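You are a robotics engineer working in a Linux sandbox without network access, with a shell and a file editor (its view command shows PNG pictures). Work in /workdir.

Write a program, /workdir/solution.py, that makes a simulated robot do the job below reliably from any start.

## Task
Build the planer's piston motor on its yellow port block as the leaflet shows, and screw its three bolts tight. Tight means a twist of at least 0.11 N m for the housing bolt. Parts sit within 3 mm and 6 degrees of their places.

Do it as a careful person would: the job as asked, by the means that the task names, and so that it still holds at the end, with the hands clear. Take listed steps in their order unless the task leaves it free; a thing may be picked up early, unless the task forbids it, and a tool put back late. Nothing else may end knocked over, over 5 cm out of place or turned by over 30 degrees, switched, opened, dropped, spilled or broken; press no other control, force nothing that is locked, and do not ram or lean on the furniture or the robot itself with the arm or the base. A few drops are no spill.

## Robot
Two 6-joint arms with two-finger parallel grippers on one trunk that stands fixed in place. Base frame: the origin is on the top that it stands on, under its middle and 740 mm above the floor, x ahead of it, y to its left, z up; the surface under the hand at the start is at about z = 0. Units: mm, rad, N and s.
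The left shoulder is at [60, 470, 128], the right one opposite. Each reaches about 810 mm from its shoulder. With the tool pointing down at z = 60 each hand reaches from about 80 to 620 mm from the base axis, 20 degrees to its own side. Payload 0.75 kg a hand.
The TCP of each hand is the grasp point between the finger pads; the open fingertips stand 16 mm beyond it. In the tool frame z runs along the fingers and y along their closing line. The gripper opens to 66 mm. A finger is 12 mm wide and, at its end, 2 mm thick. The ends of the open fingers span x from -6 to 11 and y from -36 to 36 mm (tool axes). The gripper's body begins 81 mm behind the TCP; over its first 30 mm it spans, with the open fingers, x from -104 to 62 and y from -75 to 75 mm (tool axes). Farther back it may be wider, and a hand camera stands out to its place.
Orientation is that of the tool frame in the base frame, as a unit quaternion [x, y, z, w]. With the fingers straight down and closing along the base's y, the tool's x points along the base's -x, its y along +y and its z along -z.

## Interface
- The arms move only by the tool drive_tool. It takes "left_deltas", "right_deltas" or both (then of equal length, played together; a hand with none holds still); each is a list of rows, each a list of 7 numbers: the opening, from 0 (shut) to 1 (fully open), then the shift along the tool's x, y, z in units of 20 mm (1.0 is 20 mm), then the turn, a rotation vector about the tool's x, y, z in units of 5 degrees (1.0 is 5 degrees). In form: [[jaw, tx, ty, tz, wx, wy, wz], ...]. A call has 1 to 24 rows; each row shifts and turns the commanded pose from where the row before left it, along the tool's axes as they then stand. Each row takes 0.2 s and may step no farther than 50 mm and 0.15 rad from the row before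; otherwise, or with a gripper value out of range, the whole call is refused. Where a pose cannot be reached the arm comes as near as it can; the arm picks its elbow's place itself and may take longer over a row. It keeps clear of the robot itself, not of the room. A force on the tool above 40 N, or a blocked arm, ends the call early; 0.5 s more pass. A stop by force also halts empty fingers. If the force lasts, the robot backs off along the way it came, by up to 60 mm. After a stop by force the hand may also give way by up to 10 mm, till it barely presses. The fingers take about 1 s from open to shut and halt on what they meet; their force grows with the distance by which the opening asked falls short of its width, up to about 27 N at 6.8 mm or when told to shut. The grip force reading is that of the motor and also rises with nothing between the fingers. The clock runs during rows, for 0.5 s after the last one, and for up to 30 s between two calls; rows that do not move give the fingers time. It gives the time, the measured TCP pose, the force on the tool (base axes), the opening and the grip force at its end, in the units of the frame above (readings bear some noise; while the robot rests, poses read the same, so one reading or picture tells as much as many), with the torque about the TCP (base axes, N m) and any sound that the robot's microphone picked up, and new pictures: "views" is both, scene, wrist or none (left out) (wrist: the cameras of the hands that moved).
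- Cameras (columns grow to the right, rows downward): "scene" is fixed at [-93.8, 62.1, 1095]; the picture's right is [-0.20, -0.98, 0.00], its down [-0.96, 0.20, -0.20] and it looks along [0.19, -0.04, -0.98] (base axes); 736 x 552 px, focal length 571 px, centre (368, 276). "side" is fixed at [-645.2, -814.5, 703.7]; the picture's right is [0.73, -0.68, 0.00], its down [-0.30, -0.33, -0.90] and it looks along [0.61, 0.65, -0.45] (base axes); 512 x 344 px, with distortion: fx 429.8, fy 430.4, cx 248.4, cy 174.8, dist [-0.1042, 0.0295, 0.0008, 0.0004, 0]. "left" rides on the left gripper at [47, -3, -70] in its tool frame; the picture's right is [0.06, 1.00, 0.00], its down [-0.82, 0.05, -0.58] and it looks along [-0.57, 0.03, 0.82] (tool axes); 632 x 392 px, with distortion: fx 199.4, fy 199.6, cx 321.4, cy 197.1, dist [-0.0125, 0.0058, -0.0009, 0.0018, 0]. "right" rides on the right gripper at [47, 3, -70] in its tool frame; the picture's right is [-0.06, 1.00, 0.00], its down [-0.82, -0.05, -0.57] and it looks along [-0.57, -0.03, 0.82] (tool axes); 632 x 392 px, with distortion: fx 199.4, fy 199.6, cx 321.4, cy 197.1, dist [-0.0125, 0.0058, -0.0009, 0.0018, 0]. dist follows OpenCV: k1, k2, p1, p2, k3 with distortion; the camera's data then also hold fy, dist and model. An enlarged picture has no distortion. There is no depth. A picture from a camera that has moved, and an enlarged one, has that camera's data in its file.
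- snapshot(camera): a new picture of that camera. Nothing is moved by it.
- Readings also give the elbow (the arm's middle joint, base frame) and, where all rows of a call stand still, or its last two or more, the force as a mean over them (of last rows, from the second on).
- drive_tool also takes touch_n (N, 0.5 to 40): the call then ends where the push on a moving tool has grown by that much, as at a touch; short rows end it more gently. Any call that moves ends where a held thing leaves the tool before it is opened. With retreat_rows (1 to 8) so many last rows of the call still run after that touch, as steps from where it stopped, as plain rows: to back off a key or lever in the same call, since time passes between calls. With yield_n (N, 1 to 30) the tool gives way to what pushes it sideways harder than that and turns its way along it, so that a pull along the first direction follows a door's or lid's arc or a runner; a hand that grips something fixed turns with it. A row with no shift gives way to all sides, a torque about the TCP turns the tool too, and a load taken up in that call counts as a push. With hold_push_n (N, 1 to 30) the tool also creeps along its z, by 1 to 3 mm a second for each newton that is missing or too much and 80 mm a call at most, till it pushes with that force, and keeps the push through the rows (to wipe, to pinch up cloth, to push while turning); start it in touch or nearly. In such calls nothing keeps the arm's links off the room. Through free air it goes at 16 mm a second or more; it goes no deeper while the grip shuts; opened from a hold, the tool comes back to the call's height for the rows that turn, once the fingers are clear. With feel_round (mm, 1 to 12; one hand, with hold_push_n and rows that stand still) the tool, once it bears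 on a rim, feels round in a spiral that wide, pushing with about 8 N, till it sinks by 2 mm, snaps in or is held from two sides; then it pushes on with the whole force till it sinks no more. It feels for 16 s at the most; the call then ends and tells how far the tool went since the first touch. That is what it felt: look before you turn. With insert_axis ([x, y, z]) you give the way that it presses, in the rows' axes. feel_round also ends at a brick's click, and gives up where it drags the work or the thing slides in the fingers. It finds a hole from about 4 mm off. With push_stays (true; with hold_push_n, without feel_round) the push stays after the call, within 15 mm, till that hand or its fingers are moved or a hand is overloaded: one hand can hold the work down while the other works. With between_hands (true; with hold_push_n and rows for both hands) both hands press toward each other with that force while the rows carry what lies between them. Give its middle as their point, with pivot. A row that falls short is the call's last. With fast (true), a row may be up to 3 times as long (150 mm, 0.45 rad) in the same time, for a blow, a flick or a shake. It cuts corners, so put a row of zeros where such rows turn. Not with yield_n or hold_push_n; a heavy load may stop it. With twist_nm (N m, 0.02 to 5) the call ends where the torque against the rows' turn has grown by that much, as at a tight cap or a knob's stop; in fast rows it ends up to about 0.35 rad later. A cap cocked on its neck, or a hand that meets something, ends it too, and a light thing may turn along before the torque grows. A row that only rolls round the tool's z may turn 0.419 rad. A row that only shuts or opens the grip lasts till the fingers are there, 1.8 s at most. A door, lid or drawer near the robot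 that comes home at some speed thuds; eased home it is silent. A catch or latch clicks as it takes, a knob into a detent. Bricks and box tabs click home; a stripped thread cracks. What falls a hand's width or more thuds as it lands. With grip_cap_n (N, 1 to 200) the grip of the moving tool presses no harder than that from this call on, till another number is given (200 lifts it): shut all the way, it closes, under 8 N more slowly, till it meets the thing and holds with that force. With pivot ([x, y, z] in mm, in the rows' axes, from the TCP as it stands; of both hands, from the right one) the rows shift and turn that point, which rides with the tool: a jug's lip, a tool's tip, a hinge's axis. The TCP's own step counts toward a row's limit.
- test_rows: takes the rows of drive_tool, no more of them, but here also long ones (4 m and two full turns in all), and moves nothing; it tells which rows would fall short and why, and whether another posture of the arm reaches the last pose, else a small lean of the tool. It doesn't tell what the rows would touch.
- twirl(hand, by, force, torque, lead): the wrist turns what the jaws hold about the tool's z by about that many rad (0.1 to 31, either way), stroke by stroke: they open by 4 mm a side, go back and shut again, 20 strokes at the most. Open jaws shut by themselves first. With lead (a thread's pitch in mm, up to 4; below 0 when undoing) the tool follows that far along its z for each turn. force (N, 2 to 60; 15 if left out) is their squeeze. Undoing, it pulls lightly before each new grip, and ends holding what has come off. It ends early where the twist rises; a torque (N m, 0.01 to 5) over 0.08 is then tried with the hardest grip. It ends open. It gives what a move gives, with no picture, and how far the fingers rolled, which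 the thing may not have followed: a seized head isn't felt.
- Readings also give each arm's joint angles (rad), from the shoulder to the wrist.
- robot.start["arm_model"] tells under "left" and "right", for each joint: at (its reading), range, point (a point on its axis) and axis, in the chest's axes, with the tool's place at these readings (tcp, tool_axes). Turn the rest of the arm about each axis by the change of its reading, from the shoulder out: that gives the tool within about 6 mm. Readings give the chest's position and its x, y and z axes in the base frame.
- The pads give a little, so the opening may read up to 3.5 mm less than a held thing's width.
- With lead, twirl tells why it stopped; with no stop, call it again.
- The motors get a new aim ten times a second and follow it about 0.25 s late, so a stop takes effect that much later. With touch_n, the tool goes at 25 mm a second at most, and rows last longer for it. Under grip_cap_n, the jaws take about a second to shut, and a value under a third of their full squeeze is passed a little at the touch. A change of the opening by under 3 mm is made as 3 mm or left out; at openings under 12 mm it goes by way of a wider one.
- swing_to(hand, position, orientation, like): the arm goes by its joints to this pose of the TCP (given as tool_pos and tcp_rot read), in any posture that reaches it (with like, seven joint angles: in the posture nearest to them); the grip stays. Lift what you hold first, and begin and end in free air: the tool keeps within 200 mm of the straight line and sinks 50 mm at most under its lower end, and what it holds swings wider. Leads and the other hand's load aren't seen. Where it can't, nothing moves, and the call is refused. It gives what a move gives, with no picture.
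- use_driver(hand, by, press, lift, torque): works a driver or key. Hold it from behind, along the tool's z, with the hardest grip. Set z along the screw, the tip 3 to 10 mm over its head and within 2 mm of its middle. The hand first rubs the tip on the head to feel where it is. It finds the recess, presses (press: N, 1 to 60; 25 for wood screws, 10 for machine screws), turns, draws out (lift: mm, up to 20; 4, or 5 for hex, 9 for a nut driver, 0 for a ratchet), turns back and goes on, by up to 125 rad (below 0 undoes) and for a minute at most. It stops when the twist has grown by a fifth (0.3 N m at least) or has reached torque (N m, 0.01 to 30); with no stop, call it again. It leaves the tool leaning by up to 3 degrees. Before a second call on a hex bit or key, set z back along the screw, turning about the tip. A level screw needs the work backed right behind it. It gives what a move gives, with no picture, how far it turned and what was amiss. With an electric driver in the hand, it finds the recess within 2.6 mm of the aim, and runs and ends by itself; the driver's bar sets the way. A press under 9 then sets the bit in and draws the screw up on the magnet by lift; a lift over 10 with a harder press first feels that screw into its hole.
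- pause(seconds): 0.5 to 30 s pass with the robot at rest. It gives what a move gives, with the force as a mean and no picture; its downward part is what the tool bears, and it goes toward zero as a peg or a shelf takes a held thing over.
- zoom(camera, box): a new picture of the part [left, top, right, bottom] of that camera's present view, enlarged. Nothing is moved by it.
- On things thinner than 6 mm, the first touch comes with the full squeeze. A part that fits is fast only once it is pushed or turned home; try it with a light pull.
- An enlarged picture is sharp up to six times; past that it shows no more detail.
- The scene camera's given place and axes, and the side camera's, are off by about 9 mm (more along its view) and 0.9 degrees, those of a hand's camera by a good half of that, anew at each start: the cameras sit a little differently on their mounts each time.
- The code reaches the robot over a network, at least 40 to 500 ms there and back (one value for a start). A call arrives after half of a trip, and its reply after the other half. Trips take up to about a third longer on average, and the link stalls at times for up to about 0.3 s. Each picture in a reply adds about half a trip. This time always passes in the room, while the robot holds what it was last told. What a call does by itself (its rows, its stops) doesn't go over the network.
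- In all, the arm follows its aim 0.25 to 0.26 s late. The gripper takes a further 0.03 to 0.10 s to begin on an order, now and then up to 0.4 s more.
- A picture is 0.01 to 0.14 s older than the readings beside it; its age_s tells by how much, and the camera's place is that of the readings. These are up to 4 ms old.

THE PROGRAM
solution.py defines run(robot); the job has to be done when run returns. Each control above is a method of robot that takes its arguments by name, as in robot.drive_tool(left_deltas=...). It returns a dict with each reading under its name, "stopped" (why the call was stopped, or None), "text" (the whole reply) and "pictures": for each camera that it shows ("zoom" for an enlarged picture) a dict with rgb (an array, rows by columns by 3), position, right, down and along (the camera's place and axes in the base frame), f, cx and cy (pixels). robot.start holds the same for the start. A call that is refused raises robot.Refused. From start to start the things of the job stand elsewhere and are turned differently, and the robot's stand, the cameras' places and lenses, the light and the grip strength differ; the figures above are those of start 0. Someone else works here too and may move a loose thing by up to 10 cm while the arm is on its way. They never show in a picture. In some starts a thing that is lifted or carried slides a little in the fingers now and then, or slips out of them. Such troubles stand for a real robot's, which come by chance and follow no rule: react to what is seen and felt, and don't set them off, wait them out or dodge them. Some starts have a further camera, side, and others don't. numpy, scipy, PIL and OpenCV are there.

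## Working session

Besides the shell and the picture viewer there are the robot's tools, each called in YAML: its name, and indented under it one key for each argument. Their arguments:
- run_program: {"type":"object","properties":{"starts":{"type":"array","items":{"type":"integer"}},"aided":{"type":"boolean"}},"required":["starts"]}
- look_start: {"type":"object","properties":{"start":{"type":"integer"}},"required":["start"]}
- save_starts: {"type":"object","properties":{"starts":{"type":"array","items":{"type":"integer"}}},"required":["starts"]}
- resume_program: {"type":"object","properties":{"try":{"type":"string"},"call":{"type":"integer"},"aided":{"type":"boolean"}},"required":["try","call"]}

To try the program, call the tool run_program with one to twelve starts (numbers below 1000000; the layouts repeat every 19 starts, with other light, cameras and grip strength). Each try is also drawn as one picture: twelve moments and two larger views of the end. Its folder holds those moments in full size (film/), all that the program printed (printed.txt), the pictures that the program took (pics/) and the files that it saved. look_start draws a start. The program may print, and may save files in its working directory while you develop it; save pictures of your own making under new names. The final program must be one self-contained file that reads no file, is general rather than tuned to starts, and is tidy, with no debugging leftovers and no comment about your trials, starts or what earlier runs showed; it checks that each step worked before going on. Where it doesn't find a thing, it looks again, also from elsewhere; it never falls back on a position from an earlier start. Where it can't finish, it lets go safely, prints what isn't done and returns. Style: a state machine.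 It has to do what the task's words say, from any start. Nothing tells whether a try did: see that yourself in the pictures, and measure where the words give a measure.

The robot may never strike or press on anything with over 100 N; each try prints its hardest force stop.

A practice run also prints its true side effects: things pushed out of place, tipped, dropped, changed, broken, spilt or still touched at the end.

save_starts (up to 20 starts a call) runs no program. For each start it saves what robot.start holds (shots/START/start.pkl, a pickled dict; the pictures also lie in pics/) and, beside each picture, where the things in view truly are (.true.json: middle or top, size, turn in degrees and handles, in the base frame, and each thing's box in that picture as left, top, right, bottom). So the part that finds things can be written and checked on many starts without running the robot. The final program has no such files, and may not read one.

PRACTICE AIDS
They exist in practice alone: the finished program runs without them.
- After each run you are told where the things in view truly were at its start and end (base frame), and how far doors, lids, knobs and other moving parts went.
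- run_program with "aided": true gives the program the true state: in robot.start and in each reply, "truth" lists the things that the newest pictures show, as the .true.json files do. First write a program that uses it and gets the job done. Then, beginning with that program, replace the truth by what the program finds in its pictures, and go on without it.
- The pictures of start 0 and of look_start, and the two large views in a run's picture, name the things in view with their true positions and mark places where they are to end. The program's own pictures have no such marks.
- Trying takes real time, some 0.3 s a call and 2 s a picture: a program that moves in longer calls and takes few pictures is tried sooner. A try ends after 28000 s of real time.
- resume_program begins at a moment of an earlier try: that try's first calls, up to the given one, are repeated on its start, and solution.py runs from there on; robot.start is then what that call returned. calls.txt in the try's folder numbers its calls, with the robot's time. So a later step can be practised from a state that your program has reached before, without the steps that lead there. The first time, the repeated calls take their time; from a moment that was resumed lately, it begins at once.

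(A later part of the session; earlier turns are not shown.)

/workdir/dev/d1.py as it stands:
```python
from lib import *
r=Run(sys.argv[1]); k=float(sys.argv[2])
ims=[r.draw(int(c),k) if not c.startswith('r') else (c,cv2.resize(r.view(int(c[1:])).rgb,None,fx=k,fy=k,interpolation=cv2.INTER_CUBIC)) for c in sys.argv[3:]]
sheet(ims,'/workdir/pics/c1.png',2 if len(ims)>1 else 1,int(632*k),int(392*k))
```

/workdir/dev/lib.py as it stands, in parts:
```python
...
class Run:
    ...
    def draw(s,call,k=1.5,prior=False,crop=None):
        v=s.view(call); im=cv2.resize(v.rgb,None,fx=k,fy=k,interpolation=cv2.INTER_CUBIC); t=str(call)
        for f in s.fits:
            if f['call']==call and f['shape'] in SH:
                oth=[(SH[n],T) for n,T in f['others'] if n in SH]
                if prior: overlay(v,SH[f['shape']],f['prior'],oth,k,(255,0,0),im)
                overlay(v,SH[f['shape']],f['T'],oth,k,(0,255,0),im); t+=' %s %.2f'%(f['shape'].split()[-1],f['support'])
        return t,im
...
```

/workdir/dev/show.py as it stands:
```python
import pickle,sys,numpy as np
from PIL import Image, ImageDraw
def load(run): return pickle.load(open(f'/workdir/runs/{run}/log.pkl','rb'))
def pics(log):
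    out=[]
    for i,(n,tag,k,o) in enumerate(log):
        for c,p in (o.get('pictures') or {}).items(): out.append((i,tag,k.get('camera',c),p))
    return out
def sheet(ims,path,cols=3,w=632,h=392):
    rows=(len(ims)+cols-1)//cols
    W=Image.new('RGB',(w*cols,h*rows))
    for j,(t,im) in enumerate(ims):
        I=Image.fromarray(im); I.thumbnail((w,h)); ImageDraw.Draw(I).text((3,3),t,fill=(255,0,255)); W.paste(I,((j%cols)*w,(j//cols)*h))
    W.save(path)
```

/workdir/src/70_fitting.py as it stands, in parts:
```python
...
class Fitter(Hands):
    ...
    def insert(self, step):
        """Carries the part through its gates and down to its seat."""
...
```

```bash
cd /workdir && awk -F'[][]' '$2>=985 && $2<=1028' runs/026_start19/notes.txt | cut -c1-150 | grep -v "truth"; echo; awk -F'[][]' '$2>=936 && $2<=962' runs/026_start27/notes.txt | cut -c1-150| grep -v truth
```

```text
[989]   mv r n 48 dq [    5     1    -7    -3    10 -5199] mm [ 1.4 -0.3 -2.7] tcp [190.5 -39.8 146.8] 
[990]    fit port block       f 678 sup 0.80 n   21 d [0.38 0.48 0.28] [ 0.09 -0.02 -0.07] chi 0.0 cpu 1.39
[990]    fit motor housing    f 678 sup 0.78 n   80 d [-0.18 -0.04 -0.27] [-0.03 -0.08 -0.02] chi 0.1 cpu 0.45
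[990]    fit housing bolt     f 678 sup 0.50 n  366 d [-0.41 -0.41 -0.07] [-0.23  0.58  3.45] chi 1.2 cpu 0.40
[991]   mv r n 1 dq [  0   0  -5   7   6 -44] mm [ 0.7 -0.5 -1.4] tcp [189.9 -40.  147.2] 
[992]   mv r n 1 dq [ 5  0 -5 -7  5  0] mm [ 1.1 -1.  -1.1] tcp [190.1 -40.5 147.6] 
[993]   mv r n 1 dq [ 0 -2  0  6 -3  0] mm [0.4 0.7 0.4] tcp [189.7 -39.  149.1] 
[994]   mv r n 1 dq [  8   0   0 -16   4  26] mm [ 2.4 -0.9  0. ] tcp [191.4 -40.6 149.1] 
[995]   mv r n 1 dq [ 6  0  0 -2  0  0] mm [ 1.4 -0.5  0.5] tcp [190.3 -40.3 149.6] 
[996]   mv r n 1 dq [ 0  0  3  6 -5  0] mm [ 0.3 -1.8 -2.7] tcp [189.5 -41.5 145.9] 
[997]   mv r n 1 dq [ 0  0 -9  4  4  0] mm [-0.6 -1.2 -2.1] tcp [188.6 -40.9 146.5] 
[998] TROUBLE tighten housing bolt 0 Trouble("the fingers missed the bolt's head")
[998] STATE recover housing bolt 0 t=1837
[1000]   mv r n 3 dq [  0 -11 -71   0  82   1] mm [-0.4 -0.1 -0.3] tcp [188.4 -40.6 172.6] contact
[1001] STATE tighten housing bolt 0 t=1841
[1002]   mv r n 3 dq [-15   8  13 -11 -35  -1] mm [-9.6  1.6 -5.8] tcp [179.2 -37.8 160.7] 
[1003]    fit port block       f 690 sup 0.70 n   19 d [-0.02 -0.1  -0.02] [-0.02  0.01  0.02] chi 0.1 cpu 0.14
[1003]    fit motor housing    f 690 sup 0.92 n   96 d [-0.19 -0.08  0.04] [0.05 0.04 0.01] chi 0.4 cpu 0.18
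[1003]    fit housing bolt     f 690 sup 0.49 n  340 d [ 0.06 -0.17  0.31] [-0.15  0.43 -0.08] chi 0.7 cpu 0.14
[1004]   mv r n 1 dq [-23 -15  26   2 -36 -28] mm [-10.6   1.6  -2.8] tcp [178.3 -38.  156.9] 
[1005]   mv r n 1 dq [-25 -11   7   2 -16 -33] mm [-8.   1.7 -3. ] tcp [181.  -38.  156.7] 
[1006]   mv r n 1 dq [-20 -10   4   4  -9 -30] mm [-8.1  1.8 -2.7] tcp [180.9 -37.8 157. ] 
[1007]   mv r n 1 dq [-19  -8   2   2  -6 -25] mm [-7.6  0.9 -1.8] tcp [181.3 -38.7 157.9] 
[1008]   mv r n 1 dq [-18   0  -6   1   0 -28] mm [-5.8  1.6  0.5] tcp [183.3 -37.9 160.2] 
[1009]   mv r n 1 dq [-14   0   0   2   0 -25] mm [-4.8  1.7  0.3] tcp [184.2 -37.9 160.5] 
[1010]   mv r n 1 dq [-12   0   0   0   0 -19] mm [-4.9  1.5  0.1] tcp [184.4 -37.9 160.6] 
[1011]   mv r n 3 dq [-12   2  34   1 -39 -19] mm [-6.7  1.4  7. ] tcp [182.3 -38.2 156.8] 
[1012]    fit port block       f 691 sup 0.68 n   23 d [-0.01 -0.06  0.01] [-0.01  0.01  0.01] chi 0.1 cpu 0.06
[1012]    fit motor housing    f 691 sup 0.90 n   97 d [ 0.15 -0.04  0.11] [ 0.03 -0.01 -0.04] chi 0.4 cpu 0.17
[1012]    fit housing bolt     f 691 sup 0.50 n  300 d [ 0.11 -0.03  0.24] [-0.13  0.35  0.37] chi 0.6 cpu 0.12
[1013]   mv r n 1 dq [-16   8  14   0 -18 -28] mm [-7.   1.5  7.9] tcp [182.1 -38.3 156.8] 
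[1014]   mv r n 1 dq [-16  14   6   0  -9 -24] mm [-6.9  1.5  7.9] tcp [182.2 -38.3 156.9] 
[1015]   mv r n 1 dq [-14  15   4  -3  -6 -24] mm [-6.7  1.3  8. ] tcp [182.2 -38.4 156.9] 
[1016]   mv r n 1 dq [-15  18   0  -1  -2 -24] mm [-6.7  1.2  7.9] tcp [182.4 -38.4 156.9] 
[1017]   mv r n 1 dq [-13  17   2  -5  -3   0] mm [-6.6  1.3  7.9] tcp [182.4 -38.4 156.9] 
[1018]   mv r n 1 dq [-13  17   2  -5  -3   0] mm [-6.6  1.3  8.1] tcp [182.4 -38.4 157. ] 
[1019]   mv r n 1 dq [-13  16   3  -5  -5   0] mm [-6.5  1.3  8. ] tcp [182.5 -38.4 157. ] 
[1020] TROUBLE tighten housing bolt 0 Trouble("the fingers missed the bolt's head")
[1020] STATE recover housing bolt 0 t=1870
[1022]   mv r n 2 dq [  0  -6 -46   0  52   0] mm [ 7.4 -4.3 -7.6] tcp [188.1 -38.7 165.4] contact
[1023] STATE tighten housing bolt 0 t=1874
[1024]   mv r n 3 dq [ -4  -4  -9   2   7 -47] mm [  1.   -0.9 -14.1] tcp [190.3 -40.  152.5] 
[1025]    fit port block       f 690 sup 0.71 n   20 d [ 0.02 -0.06  0.01] [-0.01 -0.   -0.01] chi 0.1 cpu 0.06
[1025]    fit motor housing    f 690 sup 0.81 n   91 d [ 0.03 -0.06  0.01] [ 0.06 -0.01 -0.02] chi 0.4 cpu 0.17
[1025]    fit housing bolt     f 690 sup 0.51 n  377 d [-0.28 -0.14 -0.12] [-0.12  0.46  3.61] chi 3.1 cpu 0.13
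[1026]   mv r n 1 dq [  0 -17   0   6  -4 -30] mm [ 0.7  1.7 -7.5] tcp [190.  -37.5 152.9] 
[1027]   mv r n 1 dq [  0 -24  14   2  -8   0] mm [  0.5  -0.5 -11.1] tcp [189.5 -39.7 148.6] 
[1028]   mv r n 1 dq [  0 -24   0   2  -2   0] mm [ 0.1  0.5 -9.8] tcp [189.3 -39.1 149.6] 

[936]  roll 4.44 q 2.58 twist 0.04 w 11.9 
[941]   mv r n 48 dq [   12     0    -2   -13     5 -5185] mm [ 2.3 -0.   2. ] tcp [192.9 -38.2 150.4] 
[942]    fit port block       f 671 sup 0.86 n   22 d [0.34 0.14 0.13] [ 0.04 -0.01 -0.06] chi 0.0 cpu 0.99
[942]    fit motor housing    f 671 sup 0.79 n   69 d [-0.8   0.41  0.23] [-0.33  0.52  0.08] chi 0.7 cpu 0.33
[942]    fit housing bolt     f 671 sup 0.51 n  366 d [-0.12 -0.1  -0.12] [ 0.34 -0.14  2.59] chi 0.7 cpu 0.29
[943]   mv r n 1 dq [  1  13 -11   8  13 -33] mm [ 1.1 -0.2 -3.5] tcp [191.8 -38.3 143.9] 
[944]   mv r n 1 dq [ 0 -8  0  5  0  0] mm [ 0.2  0.9 -2.8] tcp [191.1 -37.2 144.6] 
[945]   mv r n 1 dq [ 0 -6  0  0  5  0] mm [ 0.5  0.5 -2.1] tcp [191.3 -37.8 145.3] 
[946]   mv r n 1 dq [ 0 -5  0  1  3  0] mm [ 0.2  0.4 -0.7] tcp [191.1 -38.  146.7] 
[949]  roll 5.29 q 2.58 twist 0.02 w 11.9 
[954]   mv r n 48 dq [   10     1    -7   -16    12 -5196] mm [ 30.1 -14.6  -4.2] tcp [221.6 -51.7 142.3] 
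[955]    fit port block       f 606 sup 0.82 n   39 d [ 2.16 -0.53  0.07] [ 0.01 -0.05 -0.41] chi 0.1 cpu 1.47
[955]    fit motor housing    f 606 sup 0.52 n  110 d [-1.95 -0.25 -0.23] [ 0.42 -0.11  0.07] chi 0.7 cpu 0.37
[955]    fit housing bolt     f 606 sup 0.00 n    0 d [0. 0. 0.] [0. 0. 0.] chi 0.0 cpu 0.01
[955] TROUBLE tighten housing bolt 0 Trouble('the housing bolt is not where it was')
[955] STATE recover housing bolt 0 t=1848
[957]   mv r n 4 dq [   0  -14 -110    0  123   -7] mm [-18.3   7.2  -3.4] tcp [204.1 -43.8 178.3] contact
[958] STATE tighten housing bolt 0 t=1854
[959]   mv r n 3 dq [ -7 -12  68  51 -98  13] mm [-8.3 -0.3 -7.2] tcp [182.2 -38.3 156.8] 
[960]    fit port block       f 690 sup 0.84 n   17 d [-0.03  0.49  0.06] [ 0.08 -0.01  0.08] chi 0.5 cpu 0.14
[960]    fit motor housing    f 690 sup 0.87 n   81 d [-0.26  0.05 -0.33] [-0.08 -0.14  0.16] chi 0.8 cpu 0.17
[960]    fit housing bolt     f 690 sup 0.50 n  359 d [-0.12 -0.49  1.11] [  0.22   0.08 -20.63] chi 3.7 cpu 0.37
[961]   mv r n 1 dq [-19 -12  13   2 -30 313] mm [-7.5  0.6 -4. ] tcp [183.5 -37.9 153.8] 
[962]   mv r n 1 dq [-15  -9   0  -3  -9 -24] mm [-7.   0.8 -3.6] tcp [184.  -37.6 154.3] 
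```

```bash
cd /workdir && cat > /tmp/a.py <<'E'
import pickle,sys,re,numpy as np
np.set_printoptions(linewidth=200,suppress=True,precision=2)
def show(s,cs,rows=False):
    L,F=pickle.load(open('/workdir/runs/026_start%d/log.pkl'%s,'rb')); by={e[0]:e for e in L}
    for c in cs:
        e=by[c]; r=e[4]
        if e[1]=='zoom': continue
        print(c,e[1],r['time'],r['right_tool_pos'],r['right_joint angles'],r['right_force'],r['right_grip_width'],{k:v for k,v in r.items() if k not in('time','stopped','truth') and 'left' not in k and 'chest' not in k and not k.startswith('right_') and 'allow' not in k})
        if e[1]=='swing_to': print('   ',{k:np.round(v,3) if k!='hand' else v for k,v in e[3].items()})
        elif rows: print(np.array(e[3]['right_deltas'])*[1,20,20,20,5,5,5])
show(19,range(997,1007)); print(); show(27,range(946,960)); show(27,[952,954],True)
E
python3 /tmp/a.py | cut -c1-330
```

```text
997 drive_tool 1836.0 [190.0, -46.6, 138.2] [1.288, 0.328, 0.0, 1.428, -0.033, 1.412, -2.705] [0.6, 2.7, 1.6] 20.8 {}
998 drive_tool 1837.0 [190.1, -46.4, 138.2] [1.288, 0.328, 0.0, 1.428, -0.033, 1.41, -2.705] [-1.9, -2.1, -0.2] 15.5 {}
999 drive_tool 1838.2 [190.2, -46.3, 138.4] [1.288, 0.328, 0.0, 1.426, -0.033, 1.41, -2.705] [-0.6, -0.9, -1.8] 25.5 {}
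1000 drive_tool 1840.3 [190.1, -45.7, 164.1] [1.288, 0.316, 0.0, 1.358, -0.031, 1.491, -2.719] [2.0, 1.1, -0.1] 25.5 {}
1001 swing_to 1841.2 [181.1, -46.3, 165.9] [1.307, 0.316, 0.0, 1.353, -0.033, 1.511, -2.688] [-0.2, -4.7, -3.1] 25.5 {}
    {'hand': 'right', 'position': array([180.09, -43.88, 174.84]), 'like': array([ 1.31,  0.31,  0.  ,  1.33, -0.03,  1.52, -2.69]), 'orientation': array([0.91, 0.42, 0.01, 0.02])}
1002 drive_tool 1843.2 [181.0, -43.0, 152.5] [1.316, 0.34, 0.0, 1.361, -0.045, 1.491, -2.66] [-0.7, -0.6, -1.4] 20.5 {}
1004 drive_tool 1845.4 [180.0, -43.5, 148.7] [1.318, 0.337, 0.0, 1.381, -0.045, 1.471, -2.655] [1.8, 1.1, 0.6] 20.5 {}
1005 drive_tool 1847.0 [182.6, -43.5, 148.5] [1.312, 0.335, 0.0, 1.382, -0.047, 1.464, -2.658] [-0.6, 0.1, 0.0] 20.5 {}
1006 drive_tool 1848.5 [182.5, -43.3, 148.8] [1.311, 0.333, 0.0, 1.384, -0.045, 1.461, -2.663] [0.7, -0.8, -0.7] 20.5 {}

946 drive_tool 1825.3 [194.2, -46.3, 140.5] [1.272, 0.354, 0.0, 1.381, -0.021, 1.464, -2.686] [0.5, 1.5, 0.8] 20.9 {}
947 drive_tool 1826.6 [194.7, -46.5, 140.6] [1.271, 0.354, 0.0, 1.381, -0.017, 1.464, -2.686] [-0.1, 1.1, -0.6] 11.9 {}
948 drive_tool 1827.9 [195.0, -46.8, 140.6] [1.271, 0.353, 0.0, 1.381, -0.019, 1.463, -2.693] [0.4, 4.2, 16.8] 11.9 {}
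949 drive_tool 1833.0 [195.0, -46.6, 139.4] [1.269, 0.354, 0.0, 1.384, -0.014, 1.459, 2.58] [-0.9, 0.3, 11.4] 11.9 {}
950 drive_tool 1833.9 [194.9, -46.5, 139.3] [1.269, 0.354, 0.0, 1.384, -0.012, 1.459, 2.566] [-1.4, -2.8, 0.5] 11.9 {}
951 drive_tool 1834.9 [195.3, -46.3, 139.6] [1.267, 0.354, 0.0, 1.384, -0.014, 1.457, 2.564] [-0.2, -0.8, 0.5] 20.9 {}
952 drive_tool 1840.9 [198.6, -48.7, 137.8] [1.264, 0.363, 0.0, 1.377, -0.024, 1.473, 0.072] [-2.6, -9.0, 3.0] 24.4 {}
953 drive_tool 1846.5 [223.6, -59.8, 136.9] [1.227, 0.363, 0.0, 1.382, -0.08, 1.478, -2.531] [11.7, -17.6, 3.4] 18.0 {}
954 drive_tool 1848.0 [224.4, -60.2, 136.7] [1.227, 0.363, 0.0, 1.382, -0.082, 1.478, -2.637] [13.1, -12.6, 3.9] 18.0 {}
956 drive_tool 1851.2 [225.0, -61.4, 136.7] [1.223, 0.363, 0.0, 1.384, -0.082, 1.482, -2.637] [14.1, -15.3, 4.0] 21.6 {}
957 drive_tool 1853.5 [207.1, -53.2, 172.3] [1.267, 0.349, 0.0, 1.285, -0.079, 1.59, -2.663] [-0.1, -0.7, -1.0] 25.3 {}
958 swing_to 1854.4 [199.5, -53.6, 173.7] [1.285, 0.349, 0.0, 1.281, -0.08, 1.607, -2.639] [-1.3, -2.7, -2.1] 25.3 {}
    {'hand': 'right', 'position': array([198.66, -52.4 , 183.5 ]), 'like': array([ 1.29,  0.34,  0.  ,  1.26, -0.08,  1.62, -2.63]), 'orientation': array([0.92, 0.38, 0.01, 0.06])}
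959 drive_tool 1856.5 [185.3, -48.0, 150.5] [1.295, 0.349, 0.0, 1.354, -0.031, 1.517, -2.595] [-0.1, 0.8, -0.4] 21.1 {}
952 drive_tool 1840.9 [198.6, -48.7, 137.8] [1.264, 0.363, 0.0, 1.377, -0.024, 1.473, 0.072] [-2.6, -9.0, 3.0] 24.4 {}
[[ 0.32  1.65  0.17  5.01  0.24 -0.55 -1.18]
 [ 0.32  0.37 -0.08  1.27  0.06 -0.18 -6.29]
 [ 0.32  0.   -0.03 -0.03 -0.01 -0.02 -6.22]
 [ 0.32  0.01 -0.03 -0.03 -0.01 -0.02 -6.22]
 [ 0.32  0.01 -0.03 -0.03 -0.01 -0.02 -6.22]
 [ 0.32  0.01 -0.03 -0.03 -0.01 -0.02 -6.22]
 [ 0.32  0.02 -0.03 -0.03 -0.01 -0.02 -6.22]
 [ 0.32  0.02 -0.03 -0.03 -0.   -0.02 -6.22]
 [ 0.32  0.02 -0.02 -0.03 -0.   -0.02 -6.22]
 [ 0.32  0.03 -0.02 -0.03  0.   -0.02 -6.22]
 [ 0.32  0.03 -0.02 -0.03  0.   -0.02 -6.22]
 [ 0.32  0.03 -0.02 -0.03  0.   -0.02 -6.22]
 [ 0.32  0.03 -0.01 -0.03  0.01 -0.02 -6.22]
 [ 0.32  0.03 -0.01 -0.03  0.01 -0.02 -6.22]
 [ 0.32  0.03 -0.   -0.03  0.01 -0.01 -6.22]
 [ 0.32  0.03 -0.   -0.03  0.01 -0.01 -6.22]
 [ 0.32  0.03  0.   -0.03  0.01 -0.01 -6.22]
 [ 0.32  0.03  0.01 -0.03  0.01 -0.01 -6.22]
 [ 0.32  0.03  0.01 -0.03  0.01 -0.01 -6.22]
 [ 0.32  0.03  0.01 -0.03  0.02 -0.   -6.22]
 [ 0.32  0.03  0.02 -0.03  0.02 -0.   -6.22]
 [ 0.32  0.03  0.02 -0.03  0.02 -0.   -6.22]
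 [ 0.32  0.02  0.02 -0.03  0.02  0.   -6.22]
 [ 0.32  0.02  0.02 -0.03  0.02  0.   -6.22]]
954 drive_tool 1848.0 [224.4, -60.2, 136.7] [1.227, 0.363, 0.0, 1.382, -0.082, 1.478, -2.637] [13.1, -12.6, 3.9] 18.0 {}
[[ 0.32 -0.03 -0.01 -0.03 -0.03  0.   -6.22]
 [ 0.32  0.    0.    0.   -0.    0.    0.  ]
 [ 0.32  0.    0.    0.   -0.    0.    0.  ]
 [ 0.32 -0.71  1.89 -6.45  0.58  0.71  0.39]]
```

```bash
cd /workdir && p(){ awk -F'[][]' -v a=$2 -v b=$3 '$2>=a && $2<=b' runs/026_start$1/notes.txt | cut -c1-150 | grep -v "truth\|fit port\|fit cyl"; echo; }; p 22 288 292; p 24 214 218; p 24 460 463; p 27 370 373; p 25 509 513; p 21 604 610; p 21 626 631; python3 - <<'E'
import sys; sys.path.insert(0,'/workdir/dev')
from lib import *
ims=[]
for s,c in((22,292),(24,218),(24,463),(27,373),(25,513),(21,631)):
    ims.append(Run('026_start%d'%s).draw(c,1))
sheet(ims,'/workdir/pics/c1.png',2)
E
```

```text
[288]   mv r n 1 dq [ 0  0  5  3 -4  0] mm [ 0.2 -0.1  0.4] tcp [198.3  19.6 154.9] 
[289]   mv r n 4 dq [  0   7  20   1 -22   1] mm [-0.3 -0.6  0.3] tcp [197.8  19.6 145.8] contact
[289]  h enter z93 [-0.31 -0.6  -6.17] F [-0.9, -4.2, -3.0]
[289]  h enter z60 [-0.35 -0.4  26.83] F [-0.9, -4.2, -3.0]
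[290]   mv r n 2 dq [  0   3  23  -1 -26  -1] mm [ 0.  -0.4  0.7] tcp [198.2  19.6 137.9] contact
[290]  h sink z60 [ 0.12 -0.32 18.96] F [-1.4, -4.1, -2.8]
[291]   mv r n 2 dq [  0   5  23   1 -27  -1] mm [0.3 1.  3. ] tcp [198.5  21.1 131.6] contact
[291]  h sink z60 [ 0.42  1.17 12.66] F [0.8, -0.1, -0.1]
[292]    fit piston           f 482 sup 0.39 n  112 d [-0.07 -0.34 -0.1 ] [-0.41  0.1  -0.  ] chi 0.4 cpu 0.08
[292]    fit piston           f 482 sup 0.40 n  112 d [-0.1  -0.46 -0.24] [-0.65  0.18  0.03] chi 0.2 cpu 0.07
[292]    fit piston retainer  f 482 sup 0.48 n  554 d [-0.01 -0.01 -0.02] [ 0.05  0.05 -0.34] chi 0.7 cpu 0.03
[292]  h insert z60 [-0.02  0.81 12.5 ] F [0.8, -0.1, -0.1]
[292] TROUBLE fit piston 12 Trouble('the piston does not reach its seat')
[292] STATE recover piston 12 t=503

[214]    fit piston           f 428 sup 0.40 n  175 d [ 0.01 -0.32  0.22] [-0.27 -0.07 -0.  ] chi 0.4 cpu 0.07
[214]    fit piston           f 428 sup 0.40 n  176 d [-0.02 -0.39  0.27] [-0.34 -0.04  0.03] chi 0.3 cpu 0.06
[214]    fit piston retainer  f 428 sup 0.55 n  669 d [-0.08 -0.56  0.42] [-0.12 -0.11  1.59] chi 4.2 cpu 0.03
[215]   mv r n 3 dq [ -3  -2  31   6 -29  -1] mm [-0.1  0.3  1.5] tcp [226.9  15.6 146.8] contact
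[215]  h enter z93 [ 0.14  0.36 -5.03] F [-0.5, -1.4, -2.2]
[215]  h enter z60 [ 0.06  0.54 27.96] F [-0.5, -1.4, -2.2]
[216]   mv r n 2 dq [ -2   2  26   4 -25   0] mm [-0.1  0.4  1.9] tcp [227.   15.6 139.6] contact
[216]  h sink z60 [-0.04  0.6  20.81] F [0.1, -0.8, -1.4]
[217]   mv r n 3 dq [  0   4  30   0 -30   0] mm [ 0.4 -0.4  2.8] tcp [227.5  14.7 131.5] contact
[217]  h sink z60 [ 0.59 -0.42 12.69] F [-1.4, -5.3, -2.8]
[218]    fit piston           f 408 sup 0.46 n  107 d [ 0.1   0.47 -0.17] [ 0.48 -0.13 -0.  ] chi 0.5 cpu 0.07
[218]    fit piston           f 408 sup 0.44 n  112 d [-1.39 -4.62  2.96] [-3.71  1.01  0.33] chi 1.3 cpu 0.05
[218]    fit piston retainer  f 408 sup 0.54 n  604 d [ 0.16 -0.42 -0.03] [-0.18 -0.17 -0.55] chi 2.6 cpu 0.03
[218]  h insert z60 [ 0.21  0.37 12.98] F [-1.4, -5.3, -2.8]
[218] TROUBLE fit piston 14 Trouble('the piston does not reach its seat')
[218] STATE recover piston 14 t=405

[460]   mv r n 4 dq [  0  -2  34   1 -37  -4] mm [-0.1  0.1 -0.6] tcp [226.5 -12.8 145.9] contact
[460]  h enter z93 [-0.14  0.21 -7.08] F [1.3, 4.7, 0.6]
[460]  h enter z60 [-0.19  0.09 25.92] F [1.3, 4.7, 0.6]
[461]   mv r n 2 dq [  0   4  22  -1 -25  -4] mm [-0.1 -0.5 -1.6] tcp [226.5 -13.3 135.7] contact
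[461]  h sink z60 [-0.24 -0.67 15.76] F [-0.4, -0.3, -0.4]
[462]   mv r n 2 dq [  1   1  21  -1 -27  -1] mm [-0.1 -0.5  0.4] tcp [226.5 -13.4 129.2] contact
[462]  h sink z60 [-0.01 -0.67  9.23] F [-1.2, -2.6, -0.9]
[463]    fit piston           f 541 sup 0.41 n  100 d [-0.73 -2.88  2.11] [-2.17  0.42  0.09] chi 2.7 cpu 0.08
[463]    fit piston           f 541 sup 0.47 n  100 d [-0.97 -3.53  2.59] [-2.74  0.61  0.29] chi 1.1 cpu 0.06
[463] SLID piston [ 3.68  0.02 -2.57] [ 0.1   2.8  -0.33]
[463]    fit piston retainer  f 541 sup 0.68 n  152 d [-0.    0.11 -0.24] [-0.04 -0.03  0.  ] chi 0.5 cpu 0.03
[463]  h insert z60 [-1.07 -4.47 11.87] F [-1.2, -2.6, -0.9]
[463] TROUBLE fit piston 7 Trouble('the piston does not reach its seat')
[463] STATE recover piston 7 t=805

[370]   mv r n 4 dq [ -1   1  29   0 -33  -5] mm [-0.4 -0.9 -1.2] tcp [218.1 -17.5 145.5] contact
[370]  h enter z94 [-0.45 -1.02 -7.68] F [1.3, 5.0, -0.2]
[370]  h enter z61 [-0.38 -1.01 25.32] F [1.3, 5.0, -0.2]
[371]   mv r n 2 dq [  0   6  18   0 -26   2] mm [-0.1 -1.1  1.4] tcp [218.2 -17.7 138.7] contact
[371]  h sink z61 [-0.06 -1.08 18.53] F [-0.3, -0.4, 0.6]
[372]   mv r n 2 dq [  0   9  17   1 -26   1] mm [-0.2 -1.   1. ] tcp [218.2 -17.6 130.2] contact
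[372]  h sink z61 [-0.1  -1.    9.94] F [-0.5, -1.4, -2.0]
[373]    fit piston           f 526 sup 0.37 n  116 d [-0.68 -2.68  2.14] [-1.71  0.38 -0.03] chi 2.5 cpu 0.08
[373]    fit piston           f 526 sup 0.36 n  129 d [-0.84 -3.12  2.47] [-2.06  0.51  0.11] chi 0.9 cpu 0.07
[373] SLID piston [ 2.77 -0.01 -2.12] [0.1  1.74 0.07]
[373]    fit piston retainer  f 526 sup 0.67 n  112 d [ 0.01 -0.04 -0.19] [ 0.09  0.01 -0.03] chi 0.8 cpu 0.02
[373]  h insert z61 [-0.84 -3.9  12.36] F [-0.5, -1.4, -2.0]
[373] TROUBLE fit piston 8 Trouble('the piston does not reach its seat')
[373] STATE recover piston 8 t=666

[509]    fit thrust plate     f 385 sup 0.66 n  269 d [0.03 0.04 0.15] [-0.09 -0.01 -0.01] chi 0.1 cpu 0.08
[509]    fit thrust plate     f 385 sup 0.66 n  269 d [0.03 0.04 0.15] [-0.1  -0.   -0.01] chi 0.1 cpu 0.07
[509]    fit drive shaft      f 385 sup 0.66 n  320 d [ 0.06 -0.09  0.5 ] [ 0.07 -0.1   0.  ] chi 0.7 cpu 0.08
[510]   mv l n 1 dq [ 0  0  0  3 -4  0] mm [-0.2  0.   0.1] tcp [204.3  -1.4 134.8] 
[511]   mv l n 3 dq [  1   1  27  -3 -32   4] mm [ 0.5 -1.6  3.6] tcp [204.9  -2.9 129.4] contact
[511]  h enter z116 [ 0.49 -1.65 -2.96] F [0.7, -2.4, 4.3]
[511]  h enter z109 [ 0.59 -1.92  3.26] F [0.7, -2.4, 4.3]
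[512]   mv l n 1 dq [  0  -2  18   0 -11   2] mm [ 0.5 -2.   4.4] tcp [204.8  -3.1 129.4] contact
[512]  h sink z109 [ 0.54 -2.23  3.22] F [1.0, -1.2, 5.8]
[513]    fit thrust plate     f 355 sup 0.46 n  225 d [ 0.02 -0.15 -1.13] [3.69 0.1  0.09] chi 3.3 cpu 0.08
[513]    fit thrust plate     f 355 sup 0.68 n  240 d [-0.02  0.46  0.28] [ 8.09 -0.08  0.33] chi 1.8 cpu 0.07
[513] SLID thrust plate [ 0.46 -0.02 -0.27] [ 0.04  8.1  -0.29]
[513]    fit drive shaft      f 355 sup 0.57 n  290 d [0.06 0.02 0.07] [ 0.25 -0.01  0.  ] chi 0.4 cpu 0.08
[513]  h insert z109 [ 0.23 -1.55  3.38] F [1.0, -1.2, 5.8]
[513] TROUBLE fit thrust plate 5 Trouble('the thrust plate does not reach its seat')
[513] STATE recover thrust plate 5 t=895

[604]    fit housing bolt     f 451 sup 0.74 n  413 d [ 0.02 -0.11 -0.02] [-0.07  0.01  0.12] chi 0.1 cpu 0.11
[604]    fit housing bolt     f 451 sup 0.74 n  413 d [ 0.02 -0.11 -0.02] [-0.07  0.    0.17] chi 0.1 cpu 0.11
[604]    fit motor housing    f 451 sup 0.43 n  575 d [-1.65  2.97 -1.52] [-0.36 -0.78  1.08] chi 7.9 cpu 0.10
[605]   mv r n 1 dq [13  0  5 -4 -9 -7] mm [-1.  -0.5 -1.5] tcp [182.7 -47.6 237.2] 
[606]   mv r n 1 dq [ 0  0 -4 -3  0  4] mm [-0.5 -0.6 -1.2] tcp [183.  -47.6 237.5] 
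[607]   mv r n 1 dq [ 0  0  0 -2 -4  0] mm [0.9 0.7 1.1] tcp [184.5 -46.3 238.6] 
[608]   mv r n 1 dq [0 0 0 3 5 0] mm [-0.1 -0.2 -0. ] tcp [183.4 -47.3 238.4] 
[609]   mv r n 3 dq [ -2  -1  31   4 -31  -4] mm [-0.8 -1.3  3.5] tcp [182.9 -48.3 233.1] contact
[609]  h enter z124 [-0.53 -0.66 -3.04] F [0.7, 0.6, 1.0]
[609]  h enter z42 [-1.29 -0.32 78.96] F [0.7, 0.6, 1.0]
[610]   mv r n 3 dq [ -4   9  30   2 -32  -8] mm [-1.7 -0.  12.6] tcp [182.9 -47.3 232.9] contact
[610]  h sink z42 [-0.9   3.52 78.92] F [0.6, 2.9, 11.7]
[610] TROUBLE fit housing bolt 1 Trouble('the housing bolt is held up')
[610] STATE recover housing bolt 1 t=1028

[626]   mv r n 3 dq [ -2   0  39   1 -42 -10] mm [-0.9  0.2  0.7] tcp [183.3 -47.9 206.7] contact
[626]  h sink z42 [-1.15  0.18 52.5 ] F [-0.4, -0.2, -1.0]
[627]   mv r n 3 dq [ -2   4  38   1 -42 -15] mm [-1.   0.8  2.3] tcp [183.2 -47.3 196.1] contact
[627]  h sink z42 [-0.98  1.56 41.96] F [0.6, 1.8, 0.7]
[628]   mv r n 3 dq [ -2   9  36   0 -37  -7] mm [-1.   1.7  2.8] tcp [183.1 -46.4 184.6] contact
[628]  h sink z42 [-1.23  2.63 30.43] F [1.2, 3.5, 1.2]
[629]   mv r n 3 dq [ -2   8  37  -3 -38  -5] mm [-1.6  2.1  3.4] tcp [182.7 -46.  173.1] contact
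[629]  h sink z42 [-1.38  3.63 18.95] F [0.2, 3.6, -5.4]
[630]   mv r n 4 dq [ -4  13  33  -1 -32  -6] mm [-1.2  2.7  3.8] tcp [183.  -45.4 161.4] contact
[630]  h sink z42 [-0.88  4.73  7.27] F [1.2, 7.0, 0.3]
[631]    fit housing bolt     f 357 sup 0.54 n  152 d [ 0.23  1.79 -0.59] [ 0.73 -0.12  0.11] chi 0.9 cpu 0.10
[631]    fit housing bolt     f 357 sup 0.54 n  151 d [ 0.31  2.82 -0.71] [ 1.26 -0.15  0.19] chi 0.4 cpu 0.09
[631] SLID housing bolt [-1.58 -0.21  1.04] [ 0.08 -0.73 -0.13]
[631]    fit motor housing    f 357 sup 0.48 n  556 d [ 0.58 -0.14 -0.57] [-0.39  0.01  0.02] chi 2.6 cpu 0.07
[631]  h insert z42 [-0.25  4.95  7.12] F [1.2, 7.0, 0.3]
[631] TROUBLE fit housing bolt 1 Trouble('the housing bolt does not reach its seat')
[631] STATE recover housing bolt 1 t=1062
```

View /workdir/pics/c1.png

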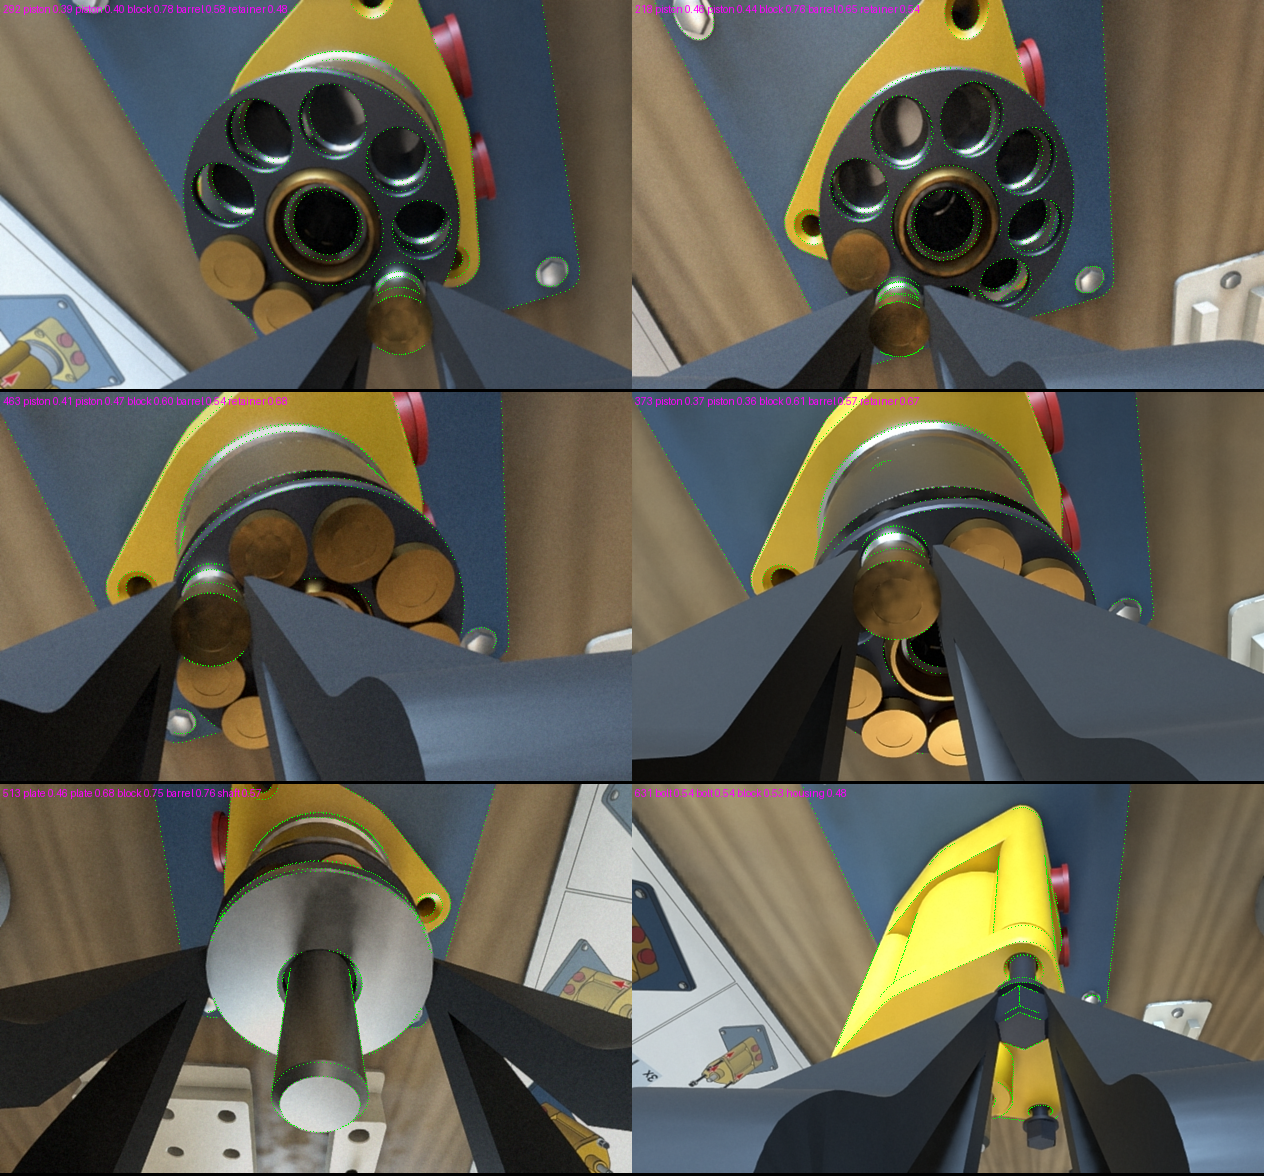

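```bash
cd /workdir && grep "fit motor\|fit port" runs/026_start21/notes.txt | awk -F'[][]' '$2>=500 && $2<=700' | cut -c1-130; python3 dev/d1.py 026_start21 1 598 604 614 621
```

```text
[504]    fit motor housing    f 300 sup 0.54 n  609 d [ 0.03  0.04 -0.03] [ 0.04 -0.03 -0.03] chi 0.1 cpu 0.52
[504]    fit motor housing    f 300 sup 0.54 n  609 d [ 0.03  0.04 -0.03] [ 0.04 -0.03 -0.03] chi 0.1 cpu 0.88
[504]    fit port block       f 300 sup 0.61 n  194 d [-0.3  -0.4  -0.41] [-0.11 -0.1  -0.22] chi 1.6 cpu 0.06
[509]    fit motor housing    f 300 sup 0.56 n  526 d [ 0.01 -0.08 -0.32] [-0.11 -0.    0.08] chi 0.3 cpu 0.60
[509]    fit motor housing    f 300 sup 0.57 n  525 d [-0.1  -0.15 -0.38] [-0.16  0.08  0.1 ] chi 0.2 cpu 1.03
[509]    fit port block       f 300 sup 0.71 n  198 d [ 0.51 -1.09 -0.05] [0.09 0.05 0.15] chi 2.1 cpu 0.09
[514]    fit motor housing    f 300 sup 0.59 n  473 d [ 0.19 -0.15 -0.04] [-0.1  -0.13  0.07] chi 0.3 cpu 0.48
[514]    fit motor housing    f 300 sup 0.59 n  473 d [ 0.18 -0.15 -0.05] [-0.11 -0.12  0.07] chi 0.2 cpu 0.81
[514]    fit port block       f 300 sup 0.69 n  197 d [ 0.03 -0.41 -0.37] [0.06 0.02 0.11] chi 1.3 cpu 0.06
[518]    fit port block       f 366 sup 0.69 n  239 d [ 0.18  0.73 -0.28] [0.1  0.05 0.17] chi 1.1 cpu 0.08
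[518]    fit motor housing    f 366 sup 0.63 n  732 d [-0.17  0.07  0.01] [-0.   -0.35 -0.03] chi 0.4 cpu 0.56
[533]    fit port block       f 376 sup 0.74 n  223 d [ 4.66 -1.45  1.04] [-0.15 -0.58 -0.06] chi 1.0 cpu 0.49
[533]    fit motor housing    f 376 sup 0.56 n  801 d [ 0.41 -0.71  0.16] [-0.37 -0.11 -0.15] chi 1.9 cpu 0.19
[535]    fit port block       f 378 sup 0.82 n  182 d [-0.14 -0.05  0.09] [-0.03  0.   -0.05] chi 0.4 cpu 0.06
[535]    fit motor housing    f 378 sup 0.55 n  723 d [ 0.28 -0.27  0.19] [-0.13  0.11 -0.04] chi 1.1 cpu 0.08
[543]    fit port block       f 326 sup 0.80 n  175 d [ 1.25 -0.75 -0.2 ] [-0.08  0.07 -0.21] chi 1.7 cpu 0.09
[543]    fit motor housing    f 326 sup 0.48 n  754 d [ 0.15 -0.3   0.82] [ 0.06 -0.01 -0.17] chi 1.1 cpu 0.21
[547]    fit port block       f 579 sup 0.81 n   92 d [-0.84  0.12 -0.19] [-0.01  0.07  0.03] chi 0.9 cpu 0.13
[547]    fit motor housing    f 579 sup 0.38 n  462 d [-0.11 -0.22  0.01] [-0.14  0.03  0.06] chi 0.9 cpu 0.15
[563]    fit port block       f 380 sup 0.74 n  206 d [8.05 0.06 3.55] [ 0.37 -0.62 -0.16] chi 0.9 cpu 0.73
[563]    fit motor housing    f 380 sup 0.58 n  372 d [-0.23  0.07  0.74] [ 0.4   0.46 -0.12] chi 2.0 cpu 0.17
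[570]    fit port block       f 382 sup 0.76 n  169 d [ 0.49 -0.76 -0.53] [-0.1  -0.05  0.  ] chi 0.8 cpu 0.07
[570]    fit motor housing    f 382 sup 0.54 n  330 d [-0.37  0.26  0.43] [ 0.18  0.03 -0.07] chi 1.4 cpu 0.06
[578]    fit port block       f 274 sup 0.68 n  100 d [ 0.89  0.1  -0.  ] [ 0.01 -0.   -0.07] chi 1.0 cpu 0.05
[578]    fit motor housing    f 274 sup 0.52 n  358 d [-0.5   0.43 -0.27] [0.34 0.05 0.48] chi 2.3 cpu 0.16
[582]    fit port block       f 602 sup 0.74 n   98 d [ 0.16  0.05 -0.47] [-0.01 -0.   -0.01] chi 0.4 cpu 0.14
[582]    fit motor housing    f 602 sup 0.60 n  171 d [ 0.07  0.15 -0.44] [0.06 0.12 0.17] chi 1.1 cpu 0.14
[595]    fit port block       f 454 sup 0.30 n  581 d [ 8.66 -8.75  2.16] [ 0.41  0.99 -0.98] chi 4.1 cpu 0.72
[595]    fit motor housing    f 454 sup 0.24 n  815 d [-2.82  0.28  3.61] [-0.12 -0.71 -0.63] chi 4.8 cpu 0.11
[604]    fit port block       f 451 sup 0.47 n  335 d [-0.59  1.   -0.67] [ 0.25 -0.47  0.2 ] chi 2.3 cpu 0.24
[604]    fit motor housing    f 451 sup 0.43 n  575 d [-1.65  2.97 -1.52] [-0.36 -0.78  1.08] chi 7.9 cpu 0.10
[614]    fit port block       f 443 sup 0.47 n  304 d [ 0.55  4.18 -0.61] [ 0.4  -0.22  0.11] chi 4.1 cpu 0.12
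[614]    fit motor housing    f 443 sup 0.42 n  642 d [ 0.47  0.13 -0.42] [-0.59 -0.49 -0.75] chi 4.2 cpu 0.08
[618]    fit port block       f 433 sup 0.49 n  303 d [ 0.5   1.16 -1.52] [ 0.02 -0.09  0.01] chi 1.9 cpu 0.12
[618]    fit motor housing    f 433 sup 0.45 n  634 d [ 0.52  0.18 -1.43] [-0.54 -0.48 -0.18] chi 3.9 cpu 0.09
[631]    fit port block       f 357 sup 0.53 n  283 d [-0.8   2.55 -1.32] [-0.11 -0.19  0.15] chi 3.8 cpu 0.11
[631]    fit motor housing    f 357 sup 0.48 n  556 d [ 0.58 -0.14 -0.57] [-0.39  0.01  0.02] chi 2.6 cpu 0.07
[635]    fit port block       f 433 sup 0.59 n  335 d [ 0.21 -2.2  -2.4 ] [-0.7  -0.36  0.26] chi 3.1 cpu 0.27
[635]    fit motor housing    f 433 sup 0.61 n  722 d [ 0.75 -0.43 -0.1 ] [-0.37 -0.01 -0.13] chi 2.7 cpu 0.08
[637]    fit port block       f 429 sup 0.69 n  327 d [-0.24  0.45  0.7 ] [-0.12 -0.15 -0.08] chi 2.2 cpu 0.12
[637]    fit motor housing    f 429 sup 0.58 n  729 d [ 0.56 -0.4   0.22] [-0.22  0.05 -0.15] chi 2.2 cpu 0.08
[645]    fit port block       f 360 sup 0.68 n  266 d [0.41 0.85 0.48] [-0.05 -0.12 -0.06] chi 1.8 cpu 0.12
[645]    fit motor housing    f 360 sup 0.52 n  640 d [ 0.26 -0.63  0.92] [-0.18  0.2   0.15] chi 2.4 cpu 0.07
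[649]    fit port block       f 558 sup 0.68 n  358 d [-0.37 -0.15 -0.7 ] [-0.25 -0.03 -0.09] chi 2.0 cpu 0.27
[649]    fit motor housing    f 558 sup 0.48 n  587 d [ 0.09 -0.32  0.45] [-0.07  0.02 -0.1 ] chi 1.0 cpu 0.11
[652]    fit port block       f 690 sup 0.57 n  353 d [-0.81 -3.49  1.86] [-0.27  0.78  0.06] chi 1.2 cpu 1.31
[652]    fit motor housing    f 690 sup 0.34 n  406 d [-0.03  0.1   1.63] [-0.1  -0.07  0.32] chi 2.6 cpu 0.17
[655]    fit port block       f 660 sup 0.57 n  267 d [-0.77 -0.2   0.09] [-0.13  0.04 -0.14] chi 2.6 cpu 0.10
[655]    fit motor housing    f 660 sup 0.33 n  345 d [ 0.28 -0.08  1.08] [0.06 0.02 0.07] chi 1.8 cpu 0.08
[666]    fit port block       f 678 sup 0.61 n  237 d [ 0.01 -0.05  0.72] [0.09 0.3  0.03] chi 0.2 cpu 2.03
[666]    fit motor housing    f 678 sup 0.49 n  309 d [-0.4   0.17 -0.76] [ 0.09 -0.13 -0.  ] chi 1.3 cpu 0.17
[677]    fit port block       f 690 sup 0.62 n  240 d [0.38 0.15 0.67] [0.06 0.16 0.02] chi 0.1 cpu 2.09
[677]    fit motor housing    f 690 sup 0.45 n  386 d [-0.29  0.13  0.31] [0.09 0.06 0.05] chi 1.2 cpu 0.19
[689]    fit port block       f 649 sup 0.60 n  258 d [ 0.03 -0.5  -1.06] [-0.4  -0.45 -0.13] chi 0.3 cpu 2.15
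[689]    fit motor housing    f 649 sup 0.37 n  401 d [ 0.12 -0.03  0.98] [ 0.17 -0.41 -0.09] chi 2.2 cpu 0.20Traceback (most recent call last):
  File "/workdir/dev/d1.py", line 3, in <module>
    ims=[r.draw(int(c),k) if not c.startswith('r') else (c,cv2.resize(r.view(int(c[1:])).rgb,None,fx=k,fy=k,interpolation=cv2.INTER_CUBIC)) for c in sys.argv[3:]]
         ~~~~~~^^^^^^^^^^
  File "/workdir/dev/lib.py", line 19, in draw
    v=s.view(call); im=cv2.resize(v.rgb,None,fx=k,fy=k,interpolation=cv2.INTER_CUBIC); t=str(call)
  File "/workdir/dev/lib.py", line 14, in view
    p=dict(s.by[call][4]['cam']); p['rgb']=np.array(Image.open(s.files[call]).convert('RGB')); v=View(p); v.call=call
           ~~~~~~~~~~~~~^^^^^^^
KeyError: 'cam'
```

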